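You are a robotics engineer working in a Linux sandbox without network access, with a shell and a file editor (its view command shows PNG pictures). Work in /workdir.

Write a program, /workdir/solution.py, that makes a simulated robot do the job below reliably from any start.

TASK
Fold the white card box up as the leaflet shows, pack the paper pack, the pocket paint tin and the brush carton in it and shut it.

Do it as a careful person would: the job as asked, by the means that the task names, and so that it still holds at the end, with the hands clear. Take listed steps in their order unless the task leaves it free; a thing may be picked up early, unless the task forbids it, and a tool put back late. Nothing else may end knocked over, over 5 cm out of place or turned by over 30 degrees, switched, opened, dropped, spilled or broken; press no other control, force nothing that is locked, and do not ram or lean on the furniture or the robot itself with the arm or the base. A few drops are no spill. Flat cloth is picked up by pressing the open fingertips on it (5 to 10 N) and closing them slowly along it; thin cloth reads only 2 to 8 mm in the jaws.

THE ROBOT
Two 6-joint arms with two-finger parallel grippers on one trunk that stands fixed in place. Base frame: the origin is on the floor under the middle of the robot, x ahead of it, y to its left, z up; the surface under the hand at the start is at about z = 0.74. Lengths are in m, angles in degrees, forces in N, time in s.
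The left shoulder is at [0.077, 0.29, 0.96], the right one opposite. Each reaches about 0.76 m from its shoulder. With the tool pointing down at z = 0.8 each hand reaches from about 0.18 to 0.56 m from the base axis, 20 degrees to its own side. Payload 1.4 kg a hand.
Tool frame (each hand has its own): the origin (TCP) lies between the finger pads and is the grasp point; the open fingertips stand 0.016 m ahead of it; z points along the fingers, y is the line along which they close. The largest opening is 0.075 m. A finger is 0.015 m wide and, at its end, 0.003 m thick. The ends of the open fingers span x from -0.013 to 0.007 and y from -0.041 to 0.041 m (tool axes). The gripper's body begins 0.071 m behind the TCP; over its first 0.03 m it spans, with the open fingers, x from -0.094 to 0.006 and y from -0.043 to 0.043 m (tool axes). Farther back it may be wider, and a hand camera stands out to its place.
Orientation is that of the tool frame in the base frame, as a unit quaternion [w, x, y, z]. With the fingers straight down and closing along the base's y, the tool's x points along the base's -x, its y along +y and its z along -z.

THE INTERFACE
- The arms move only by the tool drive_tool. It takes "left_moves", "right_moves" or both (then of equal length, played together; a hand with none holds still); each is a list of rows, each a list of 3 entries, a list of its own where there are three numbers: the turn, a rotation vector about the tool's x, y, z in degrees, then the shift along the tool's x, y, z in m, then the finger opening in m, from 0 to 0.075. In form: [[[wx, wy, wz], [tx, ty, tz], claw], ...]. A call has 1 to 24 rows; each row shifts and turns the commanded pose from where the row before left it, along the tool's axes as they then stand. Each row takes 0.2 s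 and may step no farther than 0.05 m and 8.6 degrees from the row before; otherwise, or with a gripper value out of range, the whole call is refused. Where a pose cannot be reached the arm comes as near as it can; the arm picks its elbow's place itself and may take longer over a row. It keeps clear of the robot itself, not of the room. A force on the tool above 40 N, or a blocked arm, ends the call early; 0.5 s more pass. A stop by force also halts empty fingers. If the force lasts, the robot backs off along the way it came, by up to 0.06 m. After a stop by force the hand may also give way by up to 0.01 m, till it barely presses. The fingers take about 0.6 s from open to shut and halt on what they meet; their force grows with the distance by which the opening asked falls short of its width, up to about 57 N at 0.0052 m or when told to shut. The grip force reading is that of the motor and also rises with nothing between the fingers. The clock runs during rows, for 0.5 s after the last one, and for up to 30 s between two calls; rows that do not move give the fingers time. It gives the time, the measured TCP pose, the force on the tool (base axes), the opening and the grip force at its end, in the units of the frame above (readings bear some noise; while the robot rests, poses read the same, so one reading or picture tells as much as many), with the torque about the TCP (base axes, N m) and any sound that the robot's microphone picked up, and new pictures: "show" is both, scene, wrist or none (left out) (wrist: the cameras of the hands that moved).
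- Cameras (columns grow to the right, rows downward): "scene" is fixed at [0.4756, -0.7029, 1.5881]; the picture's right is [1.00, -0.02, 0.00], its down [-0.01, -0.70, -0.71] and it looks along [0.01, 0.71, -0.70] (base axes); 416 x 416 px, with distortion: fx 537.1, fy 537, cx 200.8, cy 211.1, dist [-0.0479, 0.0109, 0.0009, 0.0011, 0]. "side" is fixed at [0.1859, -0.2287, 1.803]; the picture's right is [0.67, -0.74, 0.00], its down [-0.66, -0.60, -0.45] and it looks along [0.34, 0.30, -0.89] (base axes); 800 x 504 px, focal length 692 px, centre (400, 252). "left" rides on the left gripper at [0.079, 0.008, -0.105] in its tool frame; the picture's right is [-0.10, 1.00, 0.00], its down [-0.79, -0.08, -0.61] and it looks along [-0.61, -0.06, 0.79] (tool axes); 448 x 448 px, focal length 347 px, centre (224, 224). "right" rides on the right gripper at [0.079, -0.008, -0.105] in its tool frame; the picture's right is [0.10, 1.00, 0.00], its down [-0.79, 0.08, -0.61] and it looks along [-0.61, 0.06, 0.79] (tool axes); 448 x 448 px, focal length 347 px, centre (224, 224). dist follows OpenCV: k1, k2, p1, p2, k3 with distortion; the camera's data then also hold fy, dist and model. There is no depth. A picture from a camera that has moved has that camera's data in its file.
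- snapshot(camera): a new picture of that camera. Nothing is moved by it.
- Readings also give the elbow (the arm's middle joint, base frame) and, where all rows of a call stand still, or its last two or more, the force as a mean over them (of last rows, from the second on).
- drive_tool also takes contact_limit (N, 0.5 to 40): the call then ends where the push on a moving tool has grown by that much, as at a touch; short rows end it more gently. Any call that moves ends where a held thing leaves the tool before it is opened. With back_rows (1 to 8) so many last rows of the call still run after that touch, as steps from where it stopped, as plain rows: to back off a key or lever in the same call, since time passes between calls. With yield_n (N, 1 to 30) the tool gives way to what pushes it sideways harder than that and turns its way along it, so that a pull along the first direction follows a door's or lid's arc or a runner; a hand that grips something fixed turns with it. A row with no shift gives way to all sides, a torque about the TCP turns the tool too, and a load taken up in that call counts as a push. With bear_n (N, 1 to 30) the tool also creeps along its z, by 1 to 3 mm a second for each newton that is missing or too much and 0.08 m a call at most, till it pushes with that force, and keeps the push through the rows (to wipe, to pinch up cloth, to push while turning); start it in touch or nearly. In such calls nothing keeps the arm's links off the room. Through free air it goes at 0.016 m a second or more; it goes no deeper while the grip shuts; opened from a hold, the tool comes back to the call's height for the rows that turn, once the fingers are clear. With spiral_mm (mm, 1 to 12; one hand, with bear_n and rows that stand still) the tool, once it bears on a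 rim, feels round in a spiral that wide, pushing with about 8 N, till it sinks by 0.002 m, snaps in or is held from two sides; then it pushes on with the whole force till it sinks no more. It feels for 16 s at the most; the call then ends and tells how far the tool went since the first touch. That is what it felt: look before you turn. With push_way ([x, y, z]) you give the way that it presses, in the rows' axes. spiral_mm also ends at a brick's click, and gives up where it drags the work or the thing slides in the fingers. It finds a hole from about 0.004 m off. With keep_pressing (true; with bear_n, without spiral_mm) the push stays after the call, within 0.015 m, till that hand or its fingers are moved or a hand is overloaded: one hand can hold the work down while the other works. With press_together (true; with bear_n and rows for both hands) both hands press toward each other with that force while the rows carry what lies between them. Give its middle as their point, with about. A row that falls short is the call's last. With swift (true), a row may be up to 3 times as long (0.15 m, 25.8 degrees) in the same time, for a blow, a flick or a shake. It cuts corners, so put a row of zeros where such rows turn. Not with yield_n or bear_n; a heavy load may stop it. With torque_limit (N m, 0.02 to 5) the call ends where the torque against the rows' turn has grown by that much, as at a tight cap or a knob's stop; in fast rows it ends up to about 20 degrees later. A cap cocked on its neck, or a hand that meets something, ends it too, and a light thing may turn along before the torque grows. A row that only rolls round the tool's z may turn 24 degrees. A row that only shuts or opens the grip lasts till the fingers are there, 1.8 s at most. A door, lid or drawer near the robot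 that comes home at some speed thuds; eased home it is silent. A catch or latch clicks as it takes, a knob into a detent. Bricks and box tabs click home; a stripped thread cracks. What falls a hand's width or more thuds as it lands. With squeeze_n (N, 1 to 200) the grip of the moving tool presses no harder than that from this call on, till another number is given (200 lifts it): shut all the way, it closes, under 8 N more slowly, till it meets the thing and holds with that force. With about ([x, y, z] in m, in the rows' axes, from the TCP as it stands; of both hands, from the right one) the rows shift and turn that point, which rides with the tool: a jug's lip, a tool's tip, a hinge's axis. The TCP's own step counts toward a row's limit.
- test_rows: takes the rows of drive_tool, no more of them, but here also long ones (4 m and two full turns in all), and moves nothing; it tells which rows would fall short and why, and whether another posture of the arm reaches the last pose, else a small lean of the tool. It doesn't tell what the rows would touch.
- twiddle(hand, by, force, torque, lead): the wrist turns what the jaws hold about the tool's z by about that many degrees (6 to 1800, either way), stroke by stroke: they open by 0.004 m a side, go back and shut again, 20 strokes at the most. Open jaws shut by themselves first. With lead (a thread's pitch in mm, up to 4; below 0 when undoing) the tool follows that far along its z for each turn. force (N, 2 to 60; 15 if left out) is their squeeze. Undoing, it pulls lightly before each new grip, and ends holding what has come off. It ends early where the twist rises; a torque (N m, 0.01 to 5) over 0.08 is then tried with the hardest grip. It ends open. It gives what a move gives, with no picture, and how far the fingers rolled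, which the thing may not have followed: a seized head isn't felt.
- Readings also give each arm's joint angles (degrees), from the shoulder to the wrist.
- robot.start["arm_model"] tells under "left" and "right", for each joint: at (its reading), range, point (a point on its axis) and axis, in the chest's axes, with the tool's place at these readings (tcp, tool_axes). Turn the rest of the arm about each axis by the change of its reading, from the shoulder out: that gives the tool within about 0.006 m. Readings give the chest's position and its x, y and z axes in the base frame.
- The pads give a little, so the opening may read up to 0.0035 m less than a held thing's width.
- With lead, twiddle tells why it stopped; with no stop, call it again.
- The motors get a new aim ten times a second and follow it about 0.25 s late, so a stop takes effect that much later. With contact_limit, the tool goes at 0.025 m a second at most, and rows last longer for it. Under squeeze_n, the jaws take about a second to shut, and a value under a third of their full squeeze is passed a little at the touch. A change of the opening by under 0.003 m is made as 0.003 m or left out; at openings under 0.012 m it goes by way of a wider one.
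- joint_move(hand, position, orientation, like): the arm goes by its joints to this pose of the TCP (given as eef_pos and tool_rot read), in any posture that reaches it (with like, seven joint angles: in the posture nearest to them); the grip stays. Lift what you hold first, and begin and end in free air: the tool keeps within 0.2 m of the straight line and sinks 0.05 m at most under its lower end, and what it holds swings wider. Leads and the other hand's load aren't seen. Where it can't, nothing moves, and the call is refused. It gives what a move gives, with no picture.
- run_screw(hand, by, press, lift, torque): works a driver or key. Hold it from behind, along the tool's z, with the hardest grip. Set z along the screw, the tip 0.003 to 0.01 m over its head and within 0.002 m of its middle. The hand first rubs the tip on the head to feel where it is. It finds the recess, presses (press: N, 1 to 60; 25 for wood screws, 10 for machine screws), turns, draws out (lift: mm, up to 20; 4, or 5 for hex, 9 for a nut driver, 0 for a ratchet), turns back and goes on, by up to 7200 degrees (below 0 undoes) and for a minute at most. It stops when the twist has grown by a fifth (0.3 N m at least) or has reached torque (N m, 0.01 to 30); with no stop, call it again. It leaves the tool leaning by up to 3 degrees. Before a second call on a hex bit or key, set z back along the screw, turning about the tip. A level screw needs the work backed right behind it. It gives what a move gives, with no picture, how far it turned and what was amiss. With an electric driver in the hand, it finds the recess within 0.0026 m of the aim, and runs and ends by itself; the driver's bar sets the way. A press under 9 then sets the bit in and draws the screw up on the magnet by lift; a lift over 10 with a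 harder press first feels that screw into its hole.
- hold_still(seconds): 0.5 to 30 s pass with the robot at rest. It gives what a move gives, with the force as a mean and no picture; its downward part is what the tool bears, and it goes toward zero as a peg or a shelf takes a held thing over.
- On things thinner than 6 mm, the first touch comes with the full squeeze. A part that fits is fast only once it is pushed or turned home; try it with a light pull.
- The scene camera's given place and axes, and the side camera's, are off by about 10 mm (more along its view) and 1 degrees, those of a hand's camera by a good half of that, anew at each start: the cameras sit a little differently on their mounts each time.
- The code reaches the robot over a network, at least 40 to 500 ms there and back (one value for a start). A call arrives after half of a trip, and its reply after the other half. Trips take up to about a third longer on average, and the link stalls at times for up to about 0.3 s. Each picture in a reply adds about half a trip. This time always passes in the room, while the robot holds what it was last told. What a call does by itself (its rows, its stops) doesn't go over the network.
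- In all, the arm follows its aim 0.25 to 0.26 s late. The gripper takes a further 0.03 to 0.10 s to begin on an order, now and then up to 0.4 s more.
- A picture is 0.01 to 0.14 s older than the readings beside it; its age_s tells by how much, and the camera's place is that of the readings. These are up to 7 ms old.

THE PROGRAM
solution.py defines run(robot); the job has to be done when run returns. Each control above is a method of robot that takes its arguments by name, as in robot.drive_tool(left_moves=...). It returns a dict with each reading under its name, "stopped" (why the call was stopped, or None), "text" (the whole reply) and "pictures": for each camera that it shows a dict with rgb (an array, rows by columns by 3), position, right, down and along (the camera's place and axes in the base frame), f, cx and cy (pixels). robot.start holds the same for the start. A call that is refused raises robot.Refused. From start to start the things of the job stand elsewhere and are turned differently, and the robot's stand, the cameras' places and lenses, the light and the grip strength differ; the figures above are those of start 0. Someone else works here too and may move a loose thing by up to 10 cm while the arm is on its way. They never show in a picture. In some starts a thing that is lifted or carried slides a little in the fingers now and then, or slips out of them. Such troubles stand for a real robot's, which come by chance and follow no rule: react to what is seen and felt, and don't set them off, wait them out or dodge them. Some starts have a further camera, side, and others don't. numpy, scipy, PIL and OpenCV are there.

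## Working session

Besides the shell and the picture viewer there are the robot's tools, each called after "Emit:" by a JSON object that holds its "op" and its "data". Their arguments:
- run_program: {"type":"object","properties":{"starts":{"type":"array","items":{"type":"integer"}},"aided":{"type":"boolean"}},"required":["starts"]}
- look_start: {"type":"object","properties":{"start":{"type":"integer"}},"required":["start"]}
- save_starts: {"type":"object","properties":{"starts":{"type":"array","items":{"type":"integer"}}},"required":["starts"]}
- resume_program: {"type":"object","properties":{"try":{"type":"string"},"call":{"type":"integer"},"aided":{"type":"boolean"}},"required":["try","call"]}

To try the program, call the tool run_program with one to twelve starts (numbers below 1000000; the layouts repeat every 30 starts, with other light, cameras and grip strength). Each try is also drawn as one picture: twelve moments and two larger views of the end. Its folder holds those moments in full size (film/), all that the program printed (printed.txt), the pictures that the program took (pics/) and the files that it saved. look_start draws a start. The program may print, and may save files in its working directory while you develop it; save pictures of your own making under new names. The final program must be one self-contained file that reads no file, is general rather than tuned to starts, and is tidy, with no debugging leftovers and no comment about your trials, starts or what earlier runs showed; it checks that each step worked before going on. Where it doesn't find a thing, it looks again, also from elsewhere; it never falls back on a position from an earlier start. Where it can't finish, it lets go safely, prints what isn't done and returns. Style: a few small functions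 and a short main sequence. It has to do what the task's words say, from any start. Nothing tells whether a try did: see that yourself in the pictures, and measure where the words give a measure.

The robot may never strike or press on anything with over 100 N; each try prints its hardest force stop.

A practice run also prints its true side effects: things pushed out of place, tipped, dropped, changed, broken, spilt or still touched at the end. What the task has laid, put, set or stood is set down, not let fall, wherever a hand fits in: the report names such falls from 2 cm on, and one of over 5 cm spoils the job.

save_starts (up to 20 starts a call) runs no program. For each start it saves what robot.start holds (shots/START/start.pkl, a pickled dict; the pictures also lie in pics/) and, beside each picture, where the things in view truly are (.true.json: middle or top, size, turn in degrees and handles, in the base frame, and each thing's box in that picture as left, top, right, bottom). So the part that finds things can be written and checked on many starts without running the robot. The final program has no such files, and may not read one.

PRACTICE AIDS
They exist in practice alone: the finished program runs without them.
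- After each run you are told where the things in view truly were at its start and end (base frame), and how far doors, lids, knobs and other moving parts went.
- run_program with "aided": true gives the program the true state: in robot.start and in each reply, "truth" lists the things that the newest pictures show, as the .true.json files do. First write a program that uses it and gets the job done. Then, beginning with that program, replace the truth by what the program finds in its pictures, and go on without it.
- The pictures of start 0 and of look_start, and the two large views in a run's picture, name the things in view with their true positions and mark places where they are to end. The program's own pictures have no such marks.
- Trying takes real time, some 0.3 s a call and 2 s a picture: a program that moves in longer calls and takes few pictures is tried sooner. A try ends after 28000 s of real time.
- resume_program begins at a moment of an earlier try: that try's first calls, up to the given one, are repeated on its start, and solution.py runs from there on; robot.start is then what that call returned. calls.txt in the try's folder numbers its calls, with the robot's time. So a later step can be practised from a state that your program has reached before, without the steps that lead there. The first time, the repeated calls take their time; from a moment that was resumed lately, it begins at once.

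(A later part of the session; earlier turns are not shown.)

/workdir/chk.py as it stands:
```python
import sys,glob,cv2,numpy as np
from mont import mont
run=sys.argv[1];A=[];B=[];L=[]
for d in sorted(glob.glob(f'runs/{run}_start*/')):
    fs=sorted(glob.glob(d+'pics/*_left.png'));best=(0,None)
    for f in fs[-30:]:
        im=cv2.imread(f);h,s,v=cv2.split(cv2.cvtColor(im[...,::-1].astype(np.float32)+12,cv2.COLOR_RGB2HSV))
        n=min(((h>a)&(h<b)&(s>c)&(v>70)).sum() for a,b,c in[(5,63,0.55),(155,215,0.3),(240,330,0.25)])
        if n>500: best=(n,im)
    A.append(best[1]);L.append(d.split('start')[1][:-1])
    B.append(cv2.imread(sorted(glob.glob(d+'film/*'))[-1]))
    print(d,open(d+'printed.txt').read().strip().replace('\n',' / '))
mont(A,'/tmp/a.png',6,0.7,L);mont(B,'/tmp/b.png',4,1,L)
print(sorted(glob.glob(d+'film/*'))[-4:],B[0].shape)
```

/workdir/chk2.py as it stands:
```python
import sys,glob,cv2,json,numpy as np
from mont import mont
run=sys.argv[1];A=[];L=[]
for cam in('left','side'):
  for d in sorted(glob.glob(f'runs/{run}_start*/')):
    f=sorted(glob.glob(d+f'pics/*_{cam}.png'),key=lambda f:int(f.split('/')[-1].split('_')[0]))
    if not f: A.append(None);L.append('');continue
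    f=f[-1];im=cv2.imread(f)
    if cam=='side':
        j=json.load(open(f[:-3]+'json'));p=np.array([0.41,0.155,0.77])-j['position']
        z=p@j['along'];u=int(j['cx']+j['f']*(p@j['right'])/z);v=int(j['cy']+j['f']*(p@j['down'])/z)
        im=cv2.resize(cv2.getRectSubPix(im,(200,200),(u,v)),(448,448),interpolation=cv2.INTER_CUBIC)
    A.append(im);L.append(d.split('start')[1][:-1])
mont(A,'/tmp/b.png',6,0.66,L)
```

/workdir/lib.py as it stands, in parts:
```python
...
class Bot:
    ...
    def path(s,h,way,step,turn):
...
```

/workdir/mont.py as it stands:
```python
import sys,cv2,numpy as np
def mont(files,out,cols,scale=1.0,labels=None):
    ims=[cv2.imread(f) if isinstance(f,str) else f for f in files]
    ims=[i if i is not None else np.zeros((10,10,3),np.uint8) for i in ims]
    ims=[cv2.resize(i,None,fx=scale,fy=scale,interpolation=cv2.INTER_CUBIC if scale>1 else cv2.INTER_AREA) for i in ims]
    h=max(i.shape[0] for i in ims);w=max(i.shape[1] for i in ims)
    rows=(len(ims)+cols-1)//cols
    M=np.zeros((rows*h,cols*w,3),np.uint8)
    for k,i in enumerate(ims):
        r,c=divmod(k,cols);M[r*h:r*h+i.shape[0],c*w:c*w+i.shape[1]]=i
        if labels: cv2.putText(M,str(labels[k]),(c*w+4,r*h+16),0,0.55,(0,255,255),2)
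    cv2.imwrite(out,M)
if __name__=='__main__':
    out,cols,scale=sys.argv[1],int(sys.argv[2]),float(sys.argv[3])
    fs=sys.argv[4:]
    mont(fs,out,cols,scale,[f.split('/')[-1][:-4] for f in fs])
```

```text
start 386: the program ran to its end; ended at 1425 s after 658 calls; force stops 0; side effects: none; picture: runs/169_start386/film.png
truly, at the start (base frame, m): white card box middle [0.495, 0.257, 0.741], turned 9.0 degrees; paper pack middle [0.432, -0.096, 0.748], turned -76.0 degrees; white card box inside top [0.495, 0.259, 0.743], turned 9.0 degrees; pocket paint tin middle [0.322, -0.067, 0.749], turned 36.0 degrees; brush carton middle [0.595, -0.096, 0.748], turned -162.0 degrees; white card box left front ear middle [0.4, 0.139, 0.741], turned to -0.0 degrees (shut 90.0, open 0.0); white card box left side middle [0.384, 0.241, 0.741], turned to 0.0 degrees (shut 90.0, open 0.0); white card box front wall middle [0.51, 0.157, 0.741], turned to -0.0 degrees (shut 90.0, open 0.0); white card box left back ear middle [0.369, 0.341, 0.741], turned to 0.0 degrees (shut 90.0, open 0.0); white card box wall top middle [0.514, 0.129, 0.741], turned to -0.0 degrees (shut 90.0, open 0.0); white card box inner wall middle [0.519, 0.101, 0.741], turned to -0.0 degrees (shut 90.0, open 0.0); white card box back wall middle [0.479, 0.358, 0.741], turned to -0.0 degrees (shut 90.0, open 0.0); white card box right front ear middle [0.621, 0.173, 0.741], turned to -0.0 degrees (shut 90.0, open 0.0); white card box left lid wing middle [0.364, 0.441, 0.741], turned to 0.0 degrees (shut 90.0, open 0.0); white card box right side middle [0.605, 0.274, 0.741], turned to 0.0 degrees (shut 90.0, open 0.0); white card box lid middle [0.465, 0.453, 0.741], turned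 to 0.0 degrees (shut 90.0, open 0.0)
truly, at the end (base frame, m): white card box middle [0.415, 0.152, 0.741], turned -1.0 degrees; pocket paint tin middle [0.395, 0.125, 0.752], turned 0.0 degrees; brush carton middle [0.466, 0.153, 0.751], turned 89.0 degrees; white card box left back ear middle [0.358, 0.226, 0.767], turned to 89.4 degrees (shut 90.0, open 0.0); white card box back wall middle [0.416, 0.229, 0.767], turned to 87.5 degrees (shut 90.0, open 0.0); brass thumb nut middle [0.319, 0.75, 0.746], turned -90.0 degrees; white card box left lid wing middle [0.333, 0.157, 0.771], turned to 88.6 degrees (shut 90.0, open 0.0); white card box left side middle [0.329, 0.153, 0.767], turned to 89.7 degrees (shut 90.0, open 0.0); white page block middle [0.484, 0.716, 0.801], turned 0.0 degrees; white card box lid middle [0.415, 0.159, 0.79], turned to 93.3 degrees (shut 90.0, open 0.0); white card box right back ear middle [0.475, 0.224, 0.767], turned to 89.4 degrees (shut 90.0, open 0.0); brass thumb nut middle [0.319, 0.81, 0.746], turned -90.0 degrees; blue divider middle [0.49, 0.761, 0.801], turned 0.0 degrees
truly, parts that move: white card box left front ear turns from 90 (shut) to 0 (open) degrees: -0 at the start, -3.5 to 153.7 on the way, 89.6 at the end; white card box left side turns from 90 (shut) to 0 (open) degrees: 0 at the start, 0 to 136.2 on the way, 89.7 at the end; white card box front wall turns from 90 (shut) to 0 (open) degrees: -0 at the start, -1.2 to 91.3 on the way, 89.5 at the end; white card box left back ear turns from 90 (shut) to 0 (open) degrees: 0 at the start, -3.5 to 160.4 on the way, 89.4 at the end; white card box wall top turns from 90 (shut) to 0 (open) degrees: -0 at the start, -0.1 to 93.8 on the way, 93.4 at the end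; white card box inner wall turns from 90 (shut) to 0 (open) degrees: -0 at the start, -0 to 124.1 on the way, 86.7 at the end; white card box back wall turns from 90 (shut) to 0 (open) degrees: -0 at the start, -1.8 to 90.6 on the way, 87.5 at the end; white card box right front ear turns from 90 (shut) to 0 (open) degrees: -0 at the start, -11.4 to 155.3 on the way, 89.6 at the end
The box is folded, packed and shut.

start 387: the program ran to its end; ended at 1228 s after 652 calls; force stops 0; side effects: none; picture: runs/169_start387/film.png
truly, at the start (base frame, m): white card box middle [0.498, 0.18, 0.741], turned -33.0 degrees; paper pack middle [0.5, -0.081, 0.748], turned -116.0 degrees; white card box inside top [0.499, 0.182, 0.743], turned -33.0 degrees; pocket paint tin middle [0.673, -0.099, 0.749], turned -93.0 degrees; brush carton middle [0.771, -0.177, 0.748], turned 28.0 degrees; white card box left front ear middle [0.349, 0.154, 0.741], turned to -0.0 degrees (shut 90.0, open 0.0); white card box left side middle [0.404, 0.24, 0.741], turned to -0.0 degrees (shut 90.0, open 0.0); white card box wall top middle [0.428, 0.071, 0.741], turned to -0.0 degrees (shut 90.0, open 0.0); white card box front wall middle [0.443, 0.094, 0.741], turned to -0.0 degrees (shut 90.0, open 0.0); white card box inner wall middle [0.413, 0.047, 0.741], turned to 0.0 degrees (shut 90.0, open 0.0); white card box left back ear middle [0.458, 0.326, 0.741], turned to 0.0 degrees (shut 90.0, open 0.0); white card box right front ear middle [0.537, 0.034, 0.741], turned to -0.0 degrees (shut 90.0, open 0.0); white card box back wall middle [0.553, 0.266, 0.741], turned to -0.0 degrees (shut 90.0, open 0.0); white card box right side middle [0.592,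 0.12, 0.741], turned to 0.0 degrees (shut 90.0, open 0.0); white card box left lid wing middle [0.521, 0.404, 0.741], turned to 0.0 degrees (shut 90.0, open 0.0); white card box right back ear middle [0.646, 0.206, 0.741], turned to 0.0 degrees (shut 90.0, open 0.0)
truly, at the end (base frame, m): white card box middle [0.411, 0.148, 0.741], turned 0.0 degrees; paper pack middle [0.392, 0.182, 0.751], turned 180.0 degrees; white card box inside top [0.411, 0.15, 0.743], turned 0.0 degrees; pocket paint tin middle [0.387, 0.121, 0.752], turned 180.0 degrees; brush carton middle [0.464, 0.151, 0.751], turned -90.0 degrees; white card box left back ear middle [0.353, 0.221, 0.766], turned to 89.5 degrees (shut 90.0, open 0.0); brass thumb nut middle [0.419, 0.65, 0.746], turned -90.0 degrees; white card box back wall middle [0.411, 0.226, 0.767], turned to 87.5 degrees (shut 90.0, open 0.0); brass thumb nut middle [0.419, 0.71, 0.746], turned -90.0 degrees; white card box left lid wing middle [0.329, 0.152, 0.771], turned to 88.3 degrees (shut 90.0, open 0.0); white card box left side middle [0.325, 0.148, 0.767], turned to 90.0 degrees (shut 90.0, open 0.0); white card box right back ear middle [0.47, 0.221, 0.767], turned to 89.4 degrees (shut 90.0, open 0.0); white card box lid middle [0.411, 0.155, 0.79], turned to 93.8 degrees (shut 90.0, open 0.0); white page block middle [0.584, 0.616, 0.801], turned 0.0 degrees
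truly, parts that move: white card box left front ear turns from 90 (shut) to 0 (open) degrees: -0 at the start, -2.9 to 153.8 on the way, 89.6 at the end; white card box left side turns from 90 (shut) to 0 (open) degrees: -0 at the start, -0 to 135.9 on the way, 90 at the end; white card box wall top turns from 90 (shut) to 0 (open) degrees: -0 at the start, -0.1 to 92.7 on the way, 91.4 at the end; white card box front wall turns from 90 (shut) to 0 (open) degrees: -0 at the start, -0.8 to 90.7 on the way, 89.4 at the end; white card box inner wall turns from 90 (shut) to 0 (open) degrees: 0 at the start, 0 to 123 on the way, 87.8 at the end; white card box left back ear turns from 90 (shut) to 0 (open) degrees: 0 at the start, -2.9 to 160.5 on the way, 89.5 at the end; white card box right front ear turns from 90 (shut) to 0 (open) degrees: -0 at the start, -13 to 148.7 on the way, 89.6 at the end; white card box back wall turns from 90 (shut) to 0 (open) degrees: -0 at the start, -1.3 to 90.5 on the way, 87.5 at the end
The box is folded, packed and shut.

start 388: the program ran to its end; ended at 1425 s after 629 calls; force stops 0; side effects: none; picture: runs/169_start388/film.png
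truly, at the start (base frame, m): white card box middle [0.457, 0.154, 0.741], turned 5.0 degrees; paper pack middle [0.413, -0.107, 0.748], turned -107.0 degrees; white card box inside top [0.457, 0.155, 0.743], turned 5.0 degrees; pocket paint tin middle [0.316, -0.038, 0.749], turned -77.0 degrees; brush carton middle [0.527, -0.089, 0.748], turned -153.0 degrees; white card box left side middle [0.346, 0.144, 0.741], turned to 0.0 degrees (shut 90.0, open 0.0); white card box left front ear middle [0.355, 0.042, 0.741], turned to -0.0 degrees (shut 90.0, open 0.0); white card box left back ear middle [0.337, 0.244, 0.741], turned to 0.0 degrees (shut 90.0, open 0.0); white card box front wall middle [0.466, 0.052, 0.741], turned to -0.0 degrees (shut 90.0, open 0.0); white card box wall top middle [0.469, 0.024, 0.741], turned to -0.0 degrees (shut 90.0, open 0.0); white card box inner wall middle [0.471, -0.004, 0.741], turned to -0.0 degrees (shut 90.0, open 0.0); white card box back wall middle [0.448, 0.255, 0.741], turned to -0.0 degrees (shut 90.0, open 0.0); white card box left lid wing middle [0.338, 0.345, 0.741], turned to 0.0 degrees (shut 90.0, open 0.0); white card box right side middle [0.568, 0.164, 0.741], turned to 0.0 degrees (shut 90.0, open 0.0); white card box lid middle [0.439, 0.351, 0.741], turned to 0.0 degrees (shut 90.0, open 0.0); white card box right front ear middle [0.577, 0.062, 0.741], turned to -0.0 degrees (shut 90.0, open 0.0)
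truly, at the end (base frame, m): white card box middle [0.404, 0.156, 0.741], turned 1.0 degrees; paper pack middle [0.381, 0.191, 0.751], turned -179.0 degrees; white card box inside top [0.404, 0.158, 0.743], turned 1.0 degrees; pocket paint tin middle [0.383, 0.129, 0.752], turned -179.0 degrees; brush carton middle [0.451, 0.158, 0.751], turned 90.0 degrees; white card box left back ear middle [0.344, 0.229, 0.767], turned to 89.4 degrees (shut 90.0, open 0.0); brass thumb nut middle [0.319, 0.75, 0.746], turned -90.0 degrees; white card box back wall middle [0.402, 0.234, 0.767], turned to 87.6 degrees (shut 90.0, open 0.0); white card box left lid wing middle [0.322, 0.159, 0.771], turned to 92.2 degrees (shut 90.0, open 0.0); white card box left side middle [0.317, 0.155, 0.767], turned to 89.5 degrees (shut 90.0, open 0.0); white page block middle [0.484, 0.716, 0.801], turned 0.0 degrees; white card box right back ear middle [0.461, 0.231, 0.767], turned to 89.6 degrees (shut 90.0, open 0.0); white card box lid middle [0.404, 0.163, 0.79], turned to 93.7 degrees (shut 90.0, open 0.0); brass thumb nut middle [0.319, 0.81, 0.746], turned -90.0 degrees; blue divider middle [0.49, 0.761, 0.801], turned 0.0 degrees
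truly, parts that move: white card box left side turns from 90 (shut) to 0 (open) degrees: 0 at the start, 0 to 138 on the way, 89.5 at the end; white card box left front ear turns from 90 (shut) to 0 (open) degrees: -0 at the start, -7.1 to 153.9 on the way, 89.6 at the end; white card box left back ear turns from 90 (shut) to 0 (open) degrees: 0 at the start, -7.1 to 160.1 on the way, 89.4 at the end; white card box front wall turns from 90 (shut) to 0 (open) degrees: -0 at the start, -2 to 91 on the way, 89.5 at the end; white card box wall top turns from 90 (shut) to 0 (open) degrees: -0 at the start, -0 to 92.2 on the way, 91.7 at the end; white card box inner wall turns from 90 (shut) to 0 (open) degrees: -0 at the start, -1.2 to 123.3 on the way, 88.3 at the end; white card box back wall turns from 90 (shut) to 0 (open) degrees: -0 at the start, -1.5 to 90.5 on the way, 87.6 at the end; white card box left lid wing turns from 90 (shut) to 0 (open) degrees: 0 at the start, 0 to 158.5 on the way, 92.2 at the end
The box is folded, packed and shut.

start 389: the program ran to its end; ended at 1140 s after 607 calls; force stops 0; side effects: none; picture: runs/169_start389/film.png
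truly, at the start (base frame, m): white card box middle [0.401, 0.173, 0.741], turned 13.0 degrees; paper pack middle [0.446, -0.106, 0.748], turned 167.0 degrees; white card box inside top [0.4, 0.174, 0.743], turned 13.0 degrees; pocket paint tin middle [0.3, -0.116, 0.749], turned -1.0 degrees; brush carton middle [0.646, -0.085, 0.748], turned -82.0 degrees; white card box left side middle [0.292, 0.147, 0.741], turned to 0.0 degrees (shut 90.0, open 0.0); white card box left front ear middle [0.315, 0.048, 0.741], turned to -0.0 degrees (shut 90.0, open 0.0); white card box left back ear middle [0.269, 0.246, 0.741], turned to 0.0 degrees (shut 90.0, open 0.0); white card box front wall middle [0.424, 0.073, 0.741], turned to -0.0 degrees (shut 90.0, open 0.0); white card box wall top middle [0.43, 0.046, 0.741], turned to -0.0 degrees (shut 90.0, open 0.0); white card box back wall middle [0.378, 0.272, 0.741], turned to -0.0 degrees (shut 90.0, open 0.0); white card box inner wall middle [0.437, 0.018, 0.741], turned to -0.0 degrees (shut 90.0, open 0.0); white card box right side middle [0.51, 0.198, 0.741], turned to 0.0 degrees (shut 90.0, open 0.0); white card box left lid wing middle [0.257, 0.346, 0.741], turned to 0.0 degrees (shut 90.0, open 0.0); white card box right front ear middle [0.533, 0.098, 0.741], turned to -0.0 degrees (shut 90.0, open 0.0); white card box lid middle [0.356, 0.366, 0.741], turned to 0.0 degrees (shut 90.0, open 0.0)
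truly, at the end (base frame, m): white card box middle [0.405, 0.15, 0.741], turned 0.0 degrees; paper pack middle [0.385, 0.185, 0.751], turned 180.0 degrees; white card box inside top [0.405, 0.151, 0.743], turned 0.0 degrees; pocket paint tin middle [0.384, 0.125, 0.752], turned 0.0 degrees; brush carton middle [0.455, 0.153, 0.751], turned 90.0 degrees; white card box left back ear middle [0.346, 0.223, 0.767], turned to 89.4 degrees (shut 90.0, open 0.0); white card box back wall middle [0.405, 0.227, 0.767], turned to 87.6 degrees (shut 90.0, open 0.0); white card box left lid wing middle [0.323, 0.154, 0.769], turned to 89.7 degrees (shut 90.0, open 0.0); white card box left side middle [0.318, 0.149, 0.767], turned to 89.7 degrees (shut 90.0, open 0.0); white page block middle [0.484, 0.716, 0.801], turned 0.0 degrees; white card box right back ear middle [0.463, 0.223, 0.767], turned to 89.6 degrees (shut 90.0, open 0.0); white card box lid middle [0.405, 0.157, 0.789], turned to 94.7 degrees (shut 90.0, open 0.0); blue divider middle [0.49, 0.761, 0.801], turned 0.0 degrees
truly, parts that move: white card box left side turns from 90 (shut) to 0 (open) degrees: 0 at the start, 0 to 138.7 on the way, 89.7 at the end; white card box left front ear turns from 90 (shut) to 0 (open) degrees: -0 at the start, -8.5 to 154.1 on the way, 89.6 at the end; white card box left back ear turns from 90 (shut) to 0 (open) degrees: 0 at the start, -8.5 to 159.8 on the way, 89.4 at the end; white card box front wall turns from 90 (shut) to 0 (open) degrees: -0 at the start, -0.6 to 91.5 on the way, 89.5 at the end; white card box wall top turns from 90 (shut) to 0 (open) degrees: -0 at the start, -0.1 to 93.8 on the way, 93.5 at the end; white card box back wall turns from 90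 (shut) to 0 (open) degrees: -0 at the start, -1.2 to 90.5 on the way, 87.6 at the end; white card box inner wall turns from 90 (shut) to 0 (open) degrees: -0 at the start, -0 to 122.2 on the way, 86.7 at the end; white card box right side turns from 90 (shut) to 0 (open) degrees: 0 at the start, 0 to 139.9 on the way, 89.7 at the end
The box is folded, packed and shut.

start 390: the program ran to its end; ended at 1368 s after 662 calls; force stops 0; side effects: none; picture: runs/169_start390/film.png
truly, at the start (base frame, m): white card box middle [0.475, 0.132, 0.741], turned 18.0 degrees; paper pack middle [0.602, -0.117, 0.748], turned 167.0 degrees; white card box inside top [0.474, 0.134, 0.743], turned 18.0 degrees; pocket paint tin middle [0.498, -0.129, 0.749], turned -110.0 degrees; brush carton middle [0.69, -0.189, 0.748], turned 177.0 degrees; white card box left back ear middle [0.337, 0.193, 0.741], turned to 0.0 degrees (shut 90.0, open 0.0); white card box left side middle [0.368, 0.097, 0.741], turned to 0.0 degrees (shut 90.0, open 0.0); white card box back wall middle [0.443, 0.229, 0.741], turned to -0.0 degrees (shut 90.0, open 0.0); white card box left lid wing middle [0.316, 0.292, 0.741], turned to 0.0 degrees (shut 90.0, open 0.0); white card box lid middle [0.413, 0.32, 0.741], turned to -0.0 degrees (shut 90.0, open 0.0); white card box left front ear middle [0.401, 0.0, 0.741], turned to -0.0 degrees (shut 90.0, open 0.0); white card box front wall middle [0.506, 0.035, 0.741], turned to -0.0 degrees (shut 90.0, open 0.0); white card box right back ear middle [0.549, 0.263, 0.741], turned to 0.0 degrees (shut 90.0, open 0.0); white card box right side middle [0.581, 0.167, 0.741], turned to -0.0 degrees (shut 90.0, open 0.0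); white card box wall top middle [0.515, 0.008, 0.741], turned to -0.0 degrees (shut 90.0, open 0.0); white card box right lid wing middle [0.508, 0.355, 0.741], turned to 0.0 degrees (shut 90.0, open 0.0)
truly, at the end (base frame, m): white card box middle [0.412, 0.155, 0.741], turned -1.0 degrees; paper pack middle [0.389, 0.19, 0.751], turned 180.0 degrees; pocket paint tin middle [0.384, 0.13, 0.752], turned 179.0 degrees; brush carton middle [0.458, 0.153, 0.751], turned 89.0 degrees; white card box left back ear middle [0.354, 0.229, 0.766], turned to 89.5 degrees (shut 90.0, open 0.0); white card box back wall middle [0.412, 0.232, 0.767], turned to 87.6 degrees (shut 90.0, open 0.0); brass thumb nut middle [0.419, 0.7, 0.746], turned -90.0 degrees; white card box left lid wing middle [0.33, 0.16, 0.769], turned to 91.1 degrees (shut 90.0, open 0.0); white card box left side middle [0.325, 0.156, 0.767], turned to 90.0 degrees (shut 90.0, open 0.0); white card box lid middle [0.412, 0.162, 0.788], turned to 94.9 degrees (shut 90.0, open 0.0); white card box right back ear middle [0.471, 0.227, 0.767], turned to 89.9 degrees (shut 90.0, open 0.0); brass thumb nut middle [0.419, 0.76, 0.746], turned -90.0 degrees
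truly, parts that move: white card box left back ear turns from 90 (shut) to 0 (open) degrees: 0 at the start, -4.7 to 160.4 on the way, 89.5 at the end; white card box left side turns from 90 (shut) to 0 (open) degrees: 0 at the start, 0 to 136.9 on the way, 90 at the end; white card box back wall turns from 90 (shut) to 0 (open) degrees: -0 at the start, -2.2 to 90.5 on the way, 87.6 at the end; white card box left lid wing turns from 90 (shut) to 0 (open) degrees: 0 at the start, 0 to 156.5 on the way, 91.1 at the end; white card box lid turns from 90 (shut) to 0 (open) degrees: -0 at the start, -0.5 to 95 on the way, 94.9 at the end; white card box left front ear turns from 90 (shut) to 0 (open) degrees: -0 at the start, -4.8 to 154.1 on the way, 89.6 at the end; white card box front wall turns from 90 (shut) to 0 (open) degrees: -0 at the start, -0.4 to 91.3 on the way, 89.5 at the end; white card box right back ear turns from 90 (shut) to 0 (open) degrees: 0 at the start, -10.5 to 169.1 on the way, 89.9 at the end
The box is folded, packed and shut.

start 391: the program ran to its end; ended at 1132 s after 586 calls; force stops 0; side effects: none; picture: runs/169_start391/film.png
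truly, at the start (base frame, m): white card box middle [0.436, 0.172, 0.741], turned 2.0 degrees; paper pack middle [0.46, -0.147, 0.748], turned -83.0 degrees; white card box inside top [0.436, 0.174, 0.743], turned 2.0 degrees; pocket paint tin middle [0.348, -0.155, 0.749], turned -93.0 degrees; brush carton middle [0.58, -0.144, 0.748], turned 17.0 degrees; white card box left front ear middle [0.328, 0.066, 0.741], turned to -0.0 degrees (shut 90.0, open 0.0); white card box left side middle [0.325, 0.169, 0.741], turned to 0.0 degrees (shut 90.0, open 0.0); white card box front wall middle [0.439, 0.07, 0.741], turned to -0.0 degrees (shut 90.0, open 0.0); white card box wall top middle [0.44, 0.042, 0.741], turned to -0.0 degrees (shut 90.0, open 0.0); white card box inner wall middle [0.441, 0.014, 0.741], turned to -0.0 degrees (shut 90.0, open 0.0); white card box left back ear middle [0.322, 0.27, 0.741], turned to 0.0 degrees (shut 90.0, open 0.0); white card box back wall middle [0.433, 0.274, 0.741], turned to -0.0 degrees (shut 90.0, open 0.0); white card box right front ear middle [0.551, 0.073, 0.741], turned to -0.0 degrees (shut 90.0, open 0.0); white card box right side middle [0.548, 0.176, 0.741], turned to 0.0 degrees (shut 90.0, open 0.0); white card box left lid wing middle [0.329, 0.37, 0.741], turned to 0.0 degrees (shut 90.0, open 0.0); white card box right back ear middle [0.544, 0.277, 0.741], turned to 0.0 degrees (shut 90.0, open 0.0)
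truly, at the end (base frame, m): white card box middle [0.402, 0.159, 0.741], turned 2.0 degrees; paper pack middle [0.379, 0.194, 0.751], turned -178.0 degrees; white card box inside top [0.402, 0.161, 0.743], turned 2.0 degrees; pocket paint tin middle [0.381, 0.133, 0.752], turned -177.0 degrees; brush carton middle [0.452, 0.167, 0.751], turned -88.0 degrees; brass thumb nut middle [0.319, 0.7, 0.746], turned -90.0 degrees; white card box left back ear middle [0.341, 0.23, 0.767], turned to 90.0 degrees (shut 90.0, open 0.0); white card box back wall middle [0.399, 0.237, 0.767], turned to 87.7 degrees (shut 90.0, open 0.0); brass thumb nut middle [0.319, 0.76, 0.746], turned -90.0 degrees; white page block middle [0.484, 0.666, 0.801], turned 0.0 degrees; white card box left side middle [0.315, 0.156, 0.767], turned to 89.7 degrees (shut 90.0, open 0.0); blue divider middle [0.49, 0.711, 0.801], turned 0.0 degrees; white card box right back ear middle [0.458, 0.234, 0.767], turned to 90.0 degrees (shut 90.0, open 0.0); white card box lid middle [0.402, 0.166, 0.788], turned to 94.9 degrees (shut 90.0, open 0.0); slotted block middle [0.484, 0.71, 0.753], turned -90.0 degrees; brown page block middle [0.484, 0.754, 0.801], turned 0.0 degrees
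truly, parts that move: white card box left front ear turns from 90 (shut) to 0 (open) degrees: -0 at the start, -3.3 to 152.6 on the way, 89.6 at the end; white card box left side turns from 90 (shut) to 0 (open) degrees: 0 at the start, 0 to 136.1 on the way, 89.7 at the end; white card box front wall turns from 90 (shut) to 0 (open) degrees: -0 at the start, -0.8 to 91.2 on the way, 89.5 at the end; white card box wall top turns from 90 (shut) to 0 (open) degrees: -0 at the start, -0.1 to 93.6 on the way, 93.4 at the end; white card box inner wall turns from 90 (shut) to 0 (open) degrees: -0 at the start, -0 to 123.7 on the way, 86.9 at the end; white card box left back ear turns from 90 (shut) to 0 (open) degrees: 0 at the start, -3.3 to 160.5 on the way, 90 at the end; white card box back wall turns from 90 (shut) to 0 (open) degrees: -0 at the start, -1.2 to 90.5 on the way, 87.7 at the end; white card box right front ear turns from 90 (shut) to 0 (open) degrees: -0 at the start, -9.5 to 154.3 on the way, 89.6 at the end
The box is folded, packed and shut.

start 392: the program ran to its end; ended at 1518 s after 672 calls; force stops 0; side effects: none; picture: runs/169_start392/film.png
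truly, at the start (base frame, m): white card box middle [0.55, 0.295, 0.741], turned 35.0 degrees; paper pack middle [0.544, -0.012, 0.748], turned -94.0 degrees; white card box inside top [0.549, 0.296, 0.743], turned 35.0 degrees; pocket paint tin middle [0.433, 0.028, 0.749], turned 117.0 degrees; brush carton middle [0.703, -0.062, 0.748], turned 9.0 degrees; white card box left back ear middle [0.4, 0.314, 0.741], turned to 0.0 degrees (shut 90.0, open 0.0); white card box left side middle [0.458, 0.231, 0.741], turned to 0.0 degrees (shut 90.0, open 0.0); white card box left lid wing middle [0.352, 0.402, 0.741], turned to 0.0 degrees (shut 90.0, open 0.0); white card box back wall middle [0.492, 0.378, 0.741], turned to -0.0 degrees (shut 90.0, open 0.0); white card box left front ear middle [0.516, 0.147, 0.741], turned to -0.0 degrees (shut 90.0, open 0.0); white card box lid middle [0.437, 0.458, 0.741], turned to -0.0 degrees (shut 90.0, open 0.0); white card box lid flap middle [0.384, 0.533, 0.741], turned to 0.0 degrees (shut 90.0, open 0.0); white card box front wall middle [0.608, 0.211, 0.741], turned to -0.0 degrees (shut 90.0, open 0.0); white card box wall top middle [0.624, 0.188, 0.741], turned to -0.0 degrees (shut 90.0, open 0.0); white card box right back ear middle [0.583, 0.441, 0.741], turned to 0.0 degrees (shut 90.0, open 0.0); white card box inner wall middle [0.64, 0.165, 0.741], turned to -0.0 degrees (shut 90.0, open 0.0)
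truly, at the end (base frame, m): white card box middle [0.414, 0.149, 0.741], turned -1.0 degrees; paper pack middle [0.395, 0.185, 0.751], turned 180.0 degrees; white card box inside top [0.414, 0.15, 0.743], turned -1.0 degrees; pocket paint tin middle [0.392, 0.126, 0.752], turned -1.0 degrees; brush carton middle [0.468, 0.159, 0.751], turned -90.0 degrees; white card box left back ear middle [0.357, 0.223, 0.767], turned to 89.4 degrees (shut 90.0, open 0.0); white card box back wall middle [0.416, 0.226, 0.767], turned to 87.5 degrees (shut 90.0, open 0.0); white card box left side middle [0.328, 0.15, 0.767], turned to 89.6 degrees (shut 90.0, open 0.0); white card box lid middle [0.415, 0.156, 0.79], turned to 93.3 degrees (shut 90.0, open 0.0); white card box right back ear middle [0.474, 0.221, 0.767], turned to 89.4 degrees (shut 90.0, open 0.0)
truly, parts that move: white card box left back ear turns from 90 (shut) to 0 (open) degrees: 0 at the start, -7.1 to 159.9 on the way, 89.4 at the end; white card box left side turns from 90 (shut) to 0 (open) degrees: 0 at the start, 0 to 138 on the way, 89.6 at the end; white card box left lid wing turns from 90 (shut) to 0 (open) degrees: 0 at the start, 0 to 157.8 on the way, 91.9 at the end; white card box back wall turns from 90 (shut) to 0 (open) degrees: -0 at the start, -1.2 to 90.5 on the way, 87.5 at the end; white card box left front ear turns from 90 (shut) to 0 (open) degrees: -0 at the start, -7.1 to 154 on the way, 89.6 at the end; white card box lid turns from 90 (shut) to 0 (open) degrees: -0 at the start, -0.8 to 93.4 on the way, 93.3 at the end; white card box lid flap turns from 90 (shut) to 0 (open) degrees: 0 at the start, 0 to 116.9 on the way, 85.6 at the end; white card box front wall turns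 from 90 (shut) to 0 (open) degrees: -0 at the start, -0.6 to 91.1 on the way, 89.5 at the end
The box is folded, packed and shut.

start 393: the program ran to its end; ended at 1174 s after 624 calls; force stops 0; side effects: none; picture: runs/169_start393/film.png
truly, at the start (base frame, m): white card box middle [0.448, 0.217, 0.741], turned 25.0 degrees; paper pack middle [0.453, -0.08, 0.748], turned 85.0 degrees; white card box inside top [0.448, 0.218, 0.743], turned 25.0 degrees; pocket paint tin middle [0.339, -0.091, 0.749], turned -176.0 degrees; brush carton middle [0.568, -0.048, 0.748], turned 18.0 degrees; white card box left side middle [0.347, 0.171, 0.741], turned to 0.0 degrees (shut 90.0, open 0.0); white card box left front ear middle [0.389, 0.077, 0.741], turned to -0.0 degrees (shut 90.0, open 0.0); white card box left back ear middle [0.305, 0.263, 0.741], turned to 0.0 degrees (shut 90.0, open 0.0); white card box front wall middle [0.491, 0.124, 0.741], turned to -0.0 degrees (shut 90.0, open 0.0); white card box back wall middle [0.406, 0.31, 0.741], turned to -0.0 degrees (shut 90.0, open 0.0); white card box wall top middle [0.502, 0.099, 0.741], turned to -0.0 degrees (shut 90.0, open 0.0); white card box left lid wing middle [0.273, 0.358, 0.741], turned to 0.0 degrees (shut 90.0, open 0.0); white card box inner wall middle [0.514, 0.073, 0.741], turned to -0.0 degrees (shut 90.0, open 0.0); white card box lid middle [0.366, 0.397, 0.741], turned to 0.0 degrees (shut 90.0, open 0.0); white card box right side middle [0.55, 0.263, 0.741], turned to 0.0 degrees (shut 90.0, open 0.0); white card box right front ear middle [0.592, 0.17, 0.741], turned to -0.0 degrees (shut 90.0, open 0.0)
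truly, at the end (base frame, m): white card box middle [0.415, 0.148, 0.741], turned -1.0 degrees; paper pack middle [0.391, 0.185, 0.751], turned -2.0 degrees; white card box inside top [0.415, 0.149, 0.743], turned -1.0 degrees; pocket paint tin middle [0.39, 0.122, 0.752], turned 178.0 degrees; brush carton middle [0.466, 0.149, 0.751], turned -91.0 degrees; white card box left back ear middle [0.358, 0.222, 0.767], turned to 89.4 degrees (shut 90.0, open 0.0); brass thumb nut middle [0.319, 0.75, 0.746], turned -90.0 degrees; white card box back wall middle [0.417, 0.225, 0.767], turned to 87.6 degrees (shut 90.0, open 0.0); white card box left side middle [0.329, 0.15, 0.767], turned to 89.7 degrees (shut 90.0, open 0.0); white page block middle [0.484, 0.716, 0.801], turned 0.0 degrees; white card box right back ear middle [0.476, 0.22, 0.767], turned to 89.4 degrees (shut 90.0, open 0.0); white card box lid middle [0.416, 0.155, 0.79], turned to 93.8 degrees (shut 90.0, open 0.0); brass thumb nut middle [0.319, 0.81, 0.746], turned -90.0 degrees; blue divider middle [0.49, 0.761, 0.801], turned 0.0 degrees
truly, parts that move: white card box left side turns from 90 (shut) to 0 (open) degrees: 0 at the start, 0 to 139.2 on the way, 89.7 at the end; white card box left front ear turns from 90 (shut) to 0 (open) degrees: -0 at the start, -9.7 to 153.8 on the way, 89.6 at the end; white card box left back ear turns from 90 (shut) to 0 (open) degrees: 0 at the start, -9.7 to 159.8 on the way, 89.4 at the end; white card box front wall turns from 90 (shut) to 0 (open) degrees: -0 at the start, -0.4 to 91.5 on the way, 89.5 at the end; white card box back wall turns from 90 (shut) to 0 (open) degrees: -0 at the start, -1.3 to 90.5 on the way, 87.6 at the end; white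 card box wall top turns from 90 (shut) to 0 (open) degrees: -0 at the start, -0.1 to 93.8 on the way, 93.4 at the end; white card box left lid wing turns from 90 (shut) to 0 (open) degrees: 0 at the start, 0 to 155.1 on the way, 89.9 at the end; white card box inner wall turns from 90 (shut) to 0 (open) degrees: -0 at the start, -0 to 123.5 on the way, 86.7 at the end
The box is folded, packed and shut.

start 394: the program ran to its end; ended at 1225 s after 649 calls; force stops 0; side effects: none; picture: runs/169_start394/film.png
truly, at the start (base frame, m): white card box middle [0.435, 0.203, 0.741], turned 10.0 degrees; paper pack middle [0.315, -0.061, 0.748], turned -128.0 degrees; white card box inside top [0.435, 0.205, 0.743], turned 10.0 degrees; pocket paint tin middle [0.247, -0.206, 0.749], turned -55.0 degrees; brush carton middle [0.45, -0.212, 0.748], turned -170.0 degrees; white card box left side middle [0.325, 0.184, 0.741], turned to 0.0 degrees (shut 90.0, open 0.0); white card box left front ear middle [0.342, 0.083, 0.741], turned to -0.0 degrees (shut 90.0, open 0.0); white card box left back ear middle [0.309, 0.284, 0.741], turned to 0.0 degrees (shut 90.0, open 0.0); white card box front wall middle [0.452, 0.102, 0.741], turned to -0.0 degrees (shut 90.0, open 0.0); white card box wall top middle [0.457, 0.074, 0.741], turned to -0.0 degrees (shut 90.0, open 0.0); white card box back wall middle [0.419, 0.303, 0.741], turned to -0.0 degrees (shut 90.0, open 0.0); white card box inner wall middle [0.462, 0.047, 0.741], turned to 0.0 degrees (shut 90.0, open 0.0); white card box left lid wing middle [0.302, 0.385, 0.741], turned to 0.0 degrees (shut 90.0, open 0.0); white card box right side middle [0.546, 0.221, 0.741], turned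 to 0.0 degrees (shut 90.0, open 0.0); white card box lid middle [0.403, 0.398, 0.741], turned to 0.0 degrees (shut 90.0, open 0.0); white card box right front ear middle [0.562, 0.12, 0.741], turned to -0.0 degrees (shut 90.0, open 0.0)
truly, at the end (base frame, m): white card box middle [0.414, 0.146, 0.741], turned 0.0 degrees; paper pack middle [0.393, 0.182, 0.751], turned 180.0 degrees; white card box inside top [0.414, 0.147, 0.743], turned 0.0 degrees; pocket paint tin middle [0.398, 0.12, 0.752], turned 1.0 degrees; brush carton middle [0.468, 0.148, 0.751], turned 91.0 degrees; brass thumb nut middle [0.269, 0.65, 0.746], turned -90.0 degrees; white page block middle [0.434, 0.616, 0.801], turned 0.0 degrees; brass thumb nut middle [0.269, 0.71, 0.746], turned -90.0 degrees; blue divider middle [0.44, 0.661, 0.801], turned 0.0 degrees; white card box left back ear middle [0.356, 0.219, 0.767], turned to 89.4 degrees (shut 90.0, open 0.0); brown page block middle [0.434, 0.704, 0.801], turned 0.0 degrees; slotted block middle [0.434, 0.66, 0.753], turned -90.0 degrees; white card box back wall middle [0.415, 0.223, 0.767], turned to 87.5 degrees (shut 90.0, open 0.0); white card box left lid wing middle [0.332, 0.15, 0.771], turned to 87.9 degrees (shut 90.0, open 0.0); white card box left side middle [0.328, 0.146, 0.767], turned to 89.8 degrees (shut 90.0, open 0.0); white card box right back ear middle [0.473, 0.219, 0.767], turned to 89.4 degrees (shut 90.0, open 0.0)
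truly, parts that move: white card box left side turns from 90 (shut) to 0 (open) degrees: 0 at the start, 0 to 138.2 on the way, 89.8 at the end; white card box left front ear turns from 90 (shut) to 0 (open) degrees: -0 at the start, -7.6 to 154.6 on the way, 89.6 at the end; white card box left back ear turns from 90 (shut) to 0 (open) degrees: 0 at the start, -7.6 to 160.2 on the way, 89.4 at the end; white card box front wall turns from 90 (shut) to 0 (open) degrees: -0 at the start, -0.6 to 91.5 on the way, 89.5 at the end; white card box wall top turns from 90 (shut) to 0 (open) degrees: -0 at the start, -0.1 to 93.9 on the way, 93.5 at the end; white card box back wall turns from 90 (shut) to 0 (open) degrees: -0 at the start, -1.3 to 90.5 on the way, 87.5 at the end; white card box inner wall turns from 90 (shut) to 0 (open) degrees: 0 at the start, 0 to 122.9 on the way, 86.7 at the end; white card box left lid wing turns from 90 (shut) to 0 (open) degrees: 0 at the start, 0 to 156.1 on the way, 87.9 at the end
The box is folded, packed and shut.
```

```bash
cd /workdir && python3 chk.py 169 >/dev/null; python3 chk2.py 169 > /dev/null; python3 -c "
import cv2,numpy as np
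a=cv2.imread('/tmp/a.png');b=cv2.imread('/tmp/b.png');b=b[b.shape[0]//2:]
a=cv2.resize(a,(1500,int(a.shape[0]*1500/a.shape[1])));b=cv2.resize(b,(1500,int(b.shape[0]*1500/b.shape[1])))
cv2.imwrite('/tmp/c.png',np.vstack([a,b]))"
```

```text
(no output)
```

View /tmp/c.png

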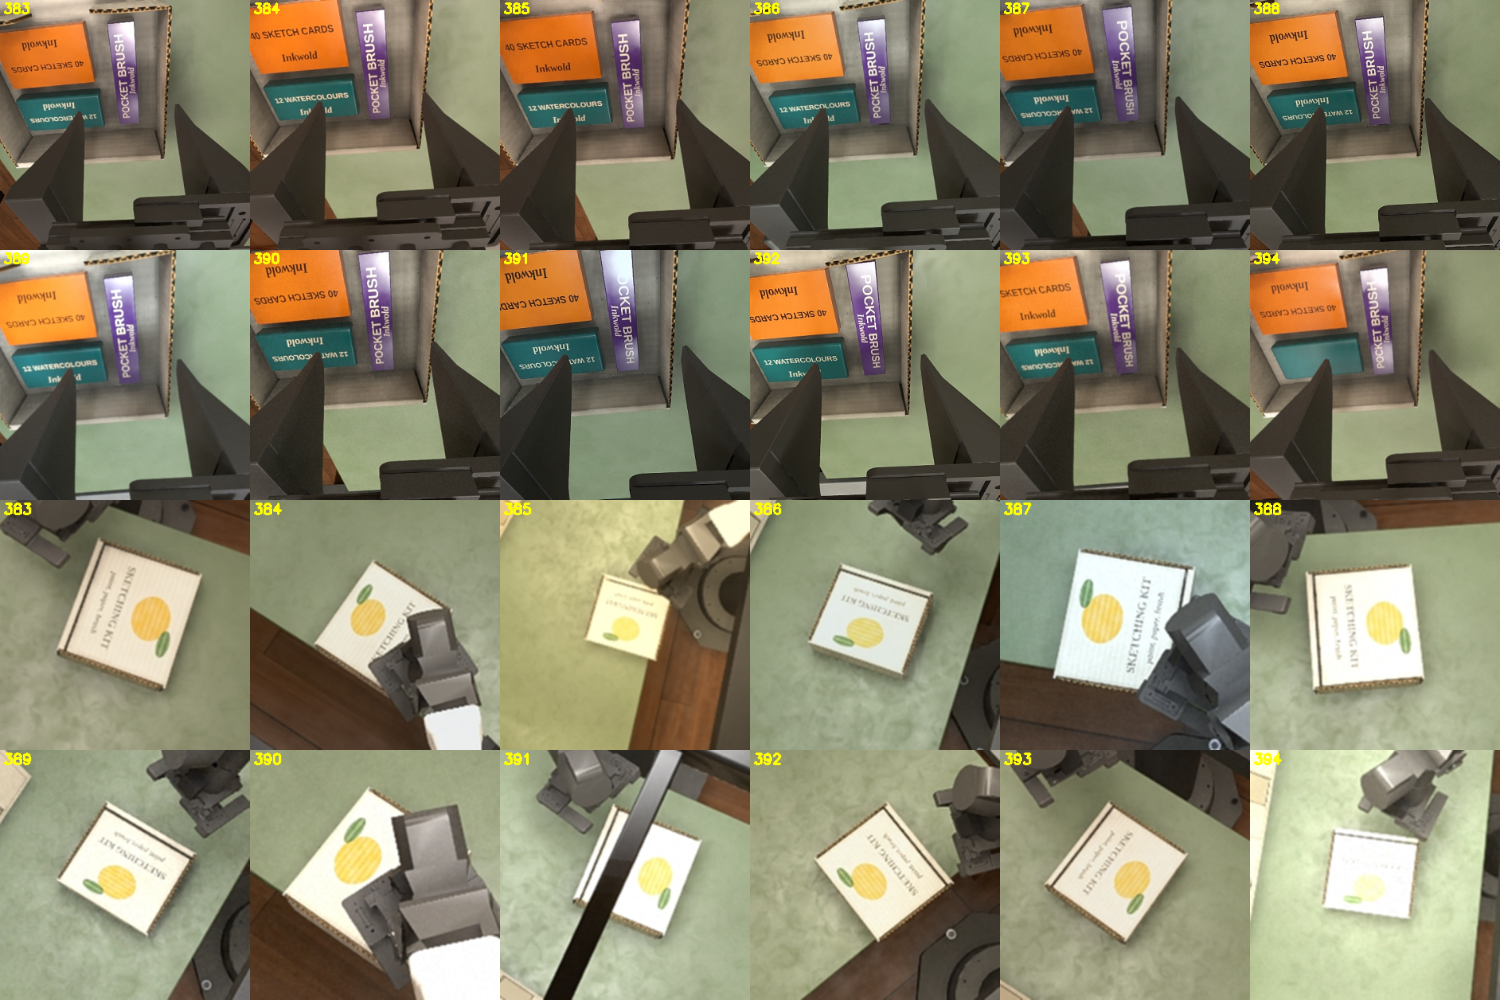

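```bash
cd /workdir && P=runs/169_start394/pics; L=$(ls $P/*right.png $P/*left.png | sort | awk -F/ '{n=substr($NF,1,3)+0; if(n>545 && n<665) print}'); echo $L | sed "s#$P/##g"; python3 mont.py /tmp/a.png 6 0.55 $L
```

```text
546_left.png 548_left.png 554_right.png 561_left.png 566_left.png 568_left.png 574_left.png 576_left.png 583_left.png 588_right.png 590_right.png 597_right.png 599_right.png 609_left.png 615_left.png 617_left.png 623_left.png 626_right.png 628_right.png 638_left.png 644_left.png 646_left.png 652_left.png 656_right.png 662_left.png
```

View /tmp/a.png

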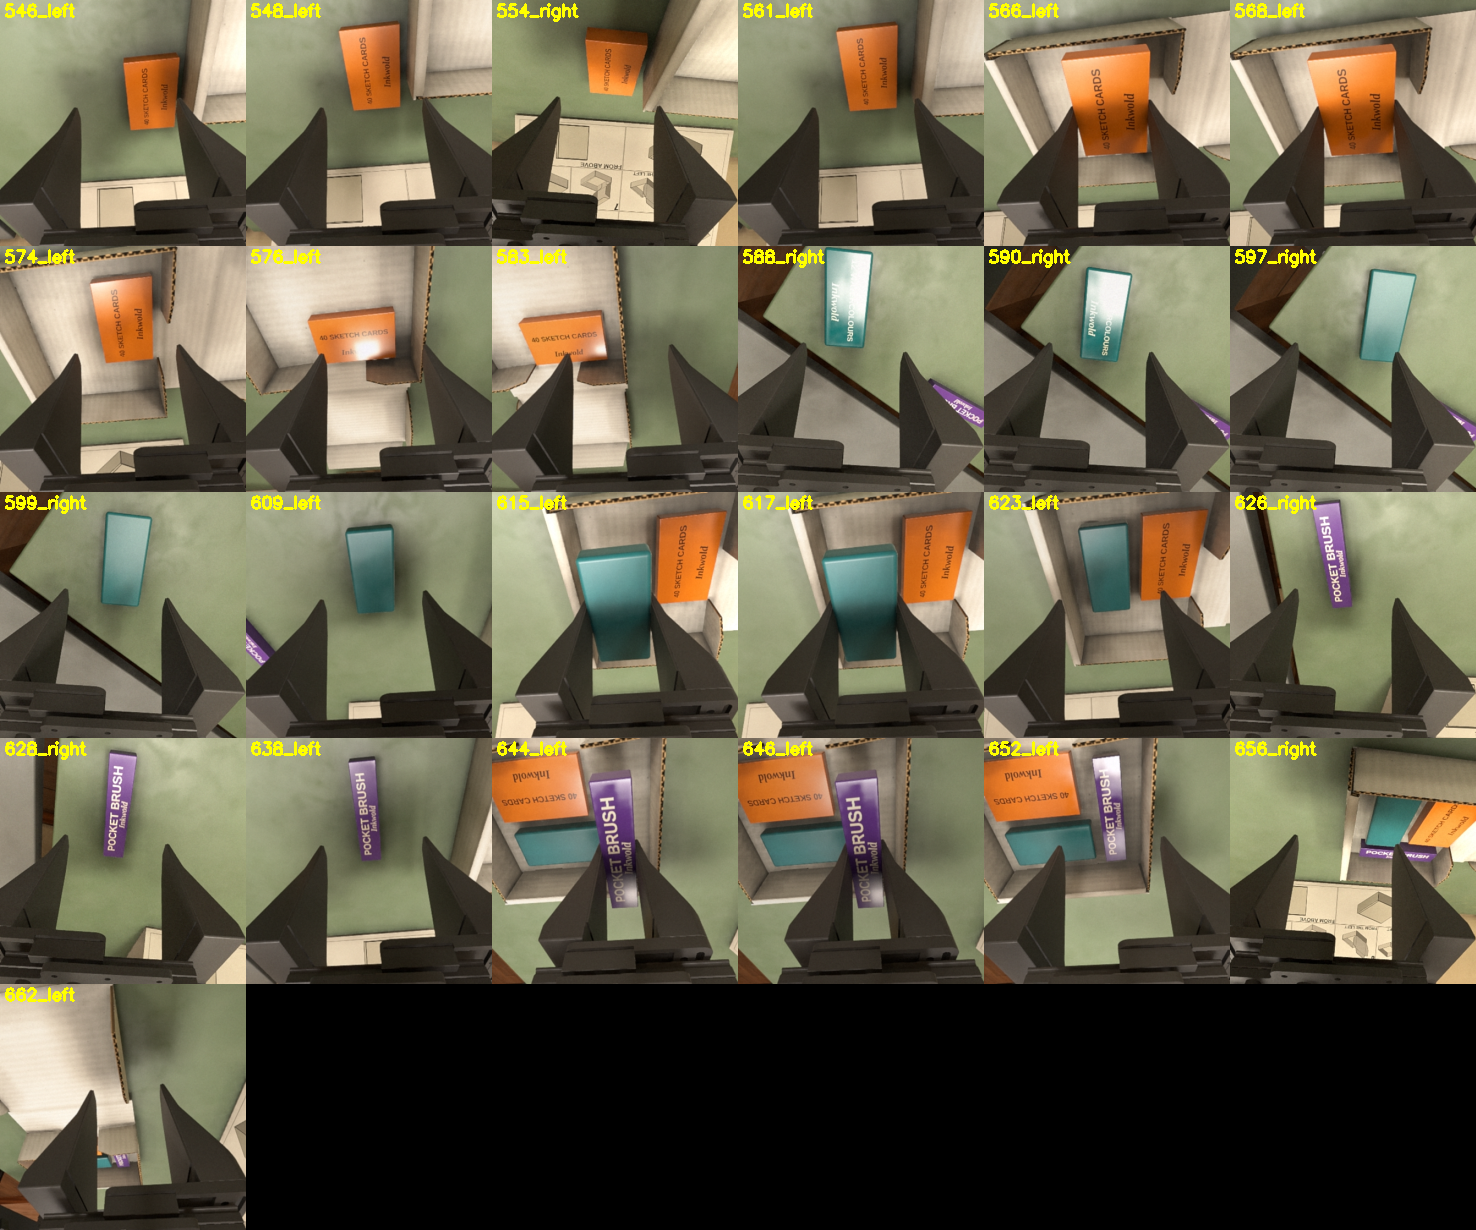

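```bash
cd /workdir && python3 - <<'E'
import glob,cv2,numpy as np,os
rows=[]
for d in('149_start338','149_start340','160_start368'):
    fs=sorted(glob.glob(f'runs/{d}/pics/*right.png')+glob.glob(f'runs/{d}/pics/*left.png'))
    ims=[]
    for f in fs:
        im=cv2.imread(f);h=cv2.cvtColor(im[:300,130:320],cv2.COLOR_BGR2HSV)
        if ((h[...,0]>122)&(h[...,0]<162)&(h[...,1]>60)&(h[...,2]>60)).sum()>2200:
            ims.append(cv2.putText(cv2.resize(im,(170,170),interpolation=cv2.INTER_AREA),d[-3:]+' '+os.path.basename(f)[:5],(2,165),0,0.45,(0,255,255)))
    ims=ims[:10];rows.append(np.hstack(ims+[ims[0]*0]*(10-len(ims))))
cv2.imwrite('/tmp/a.png',np.vstack(rows))
E
```

```text
(no output)
```

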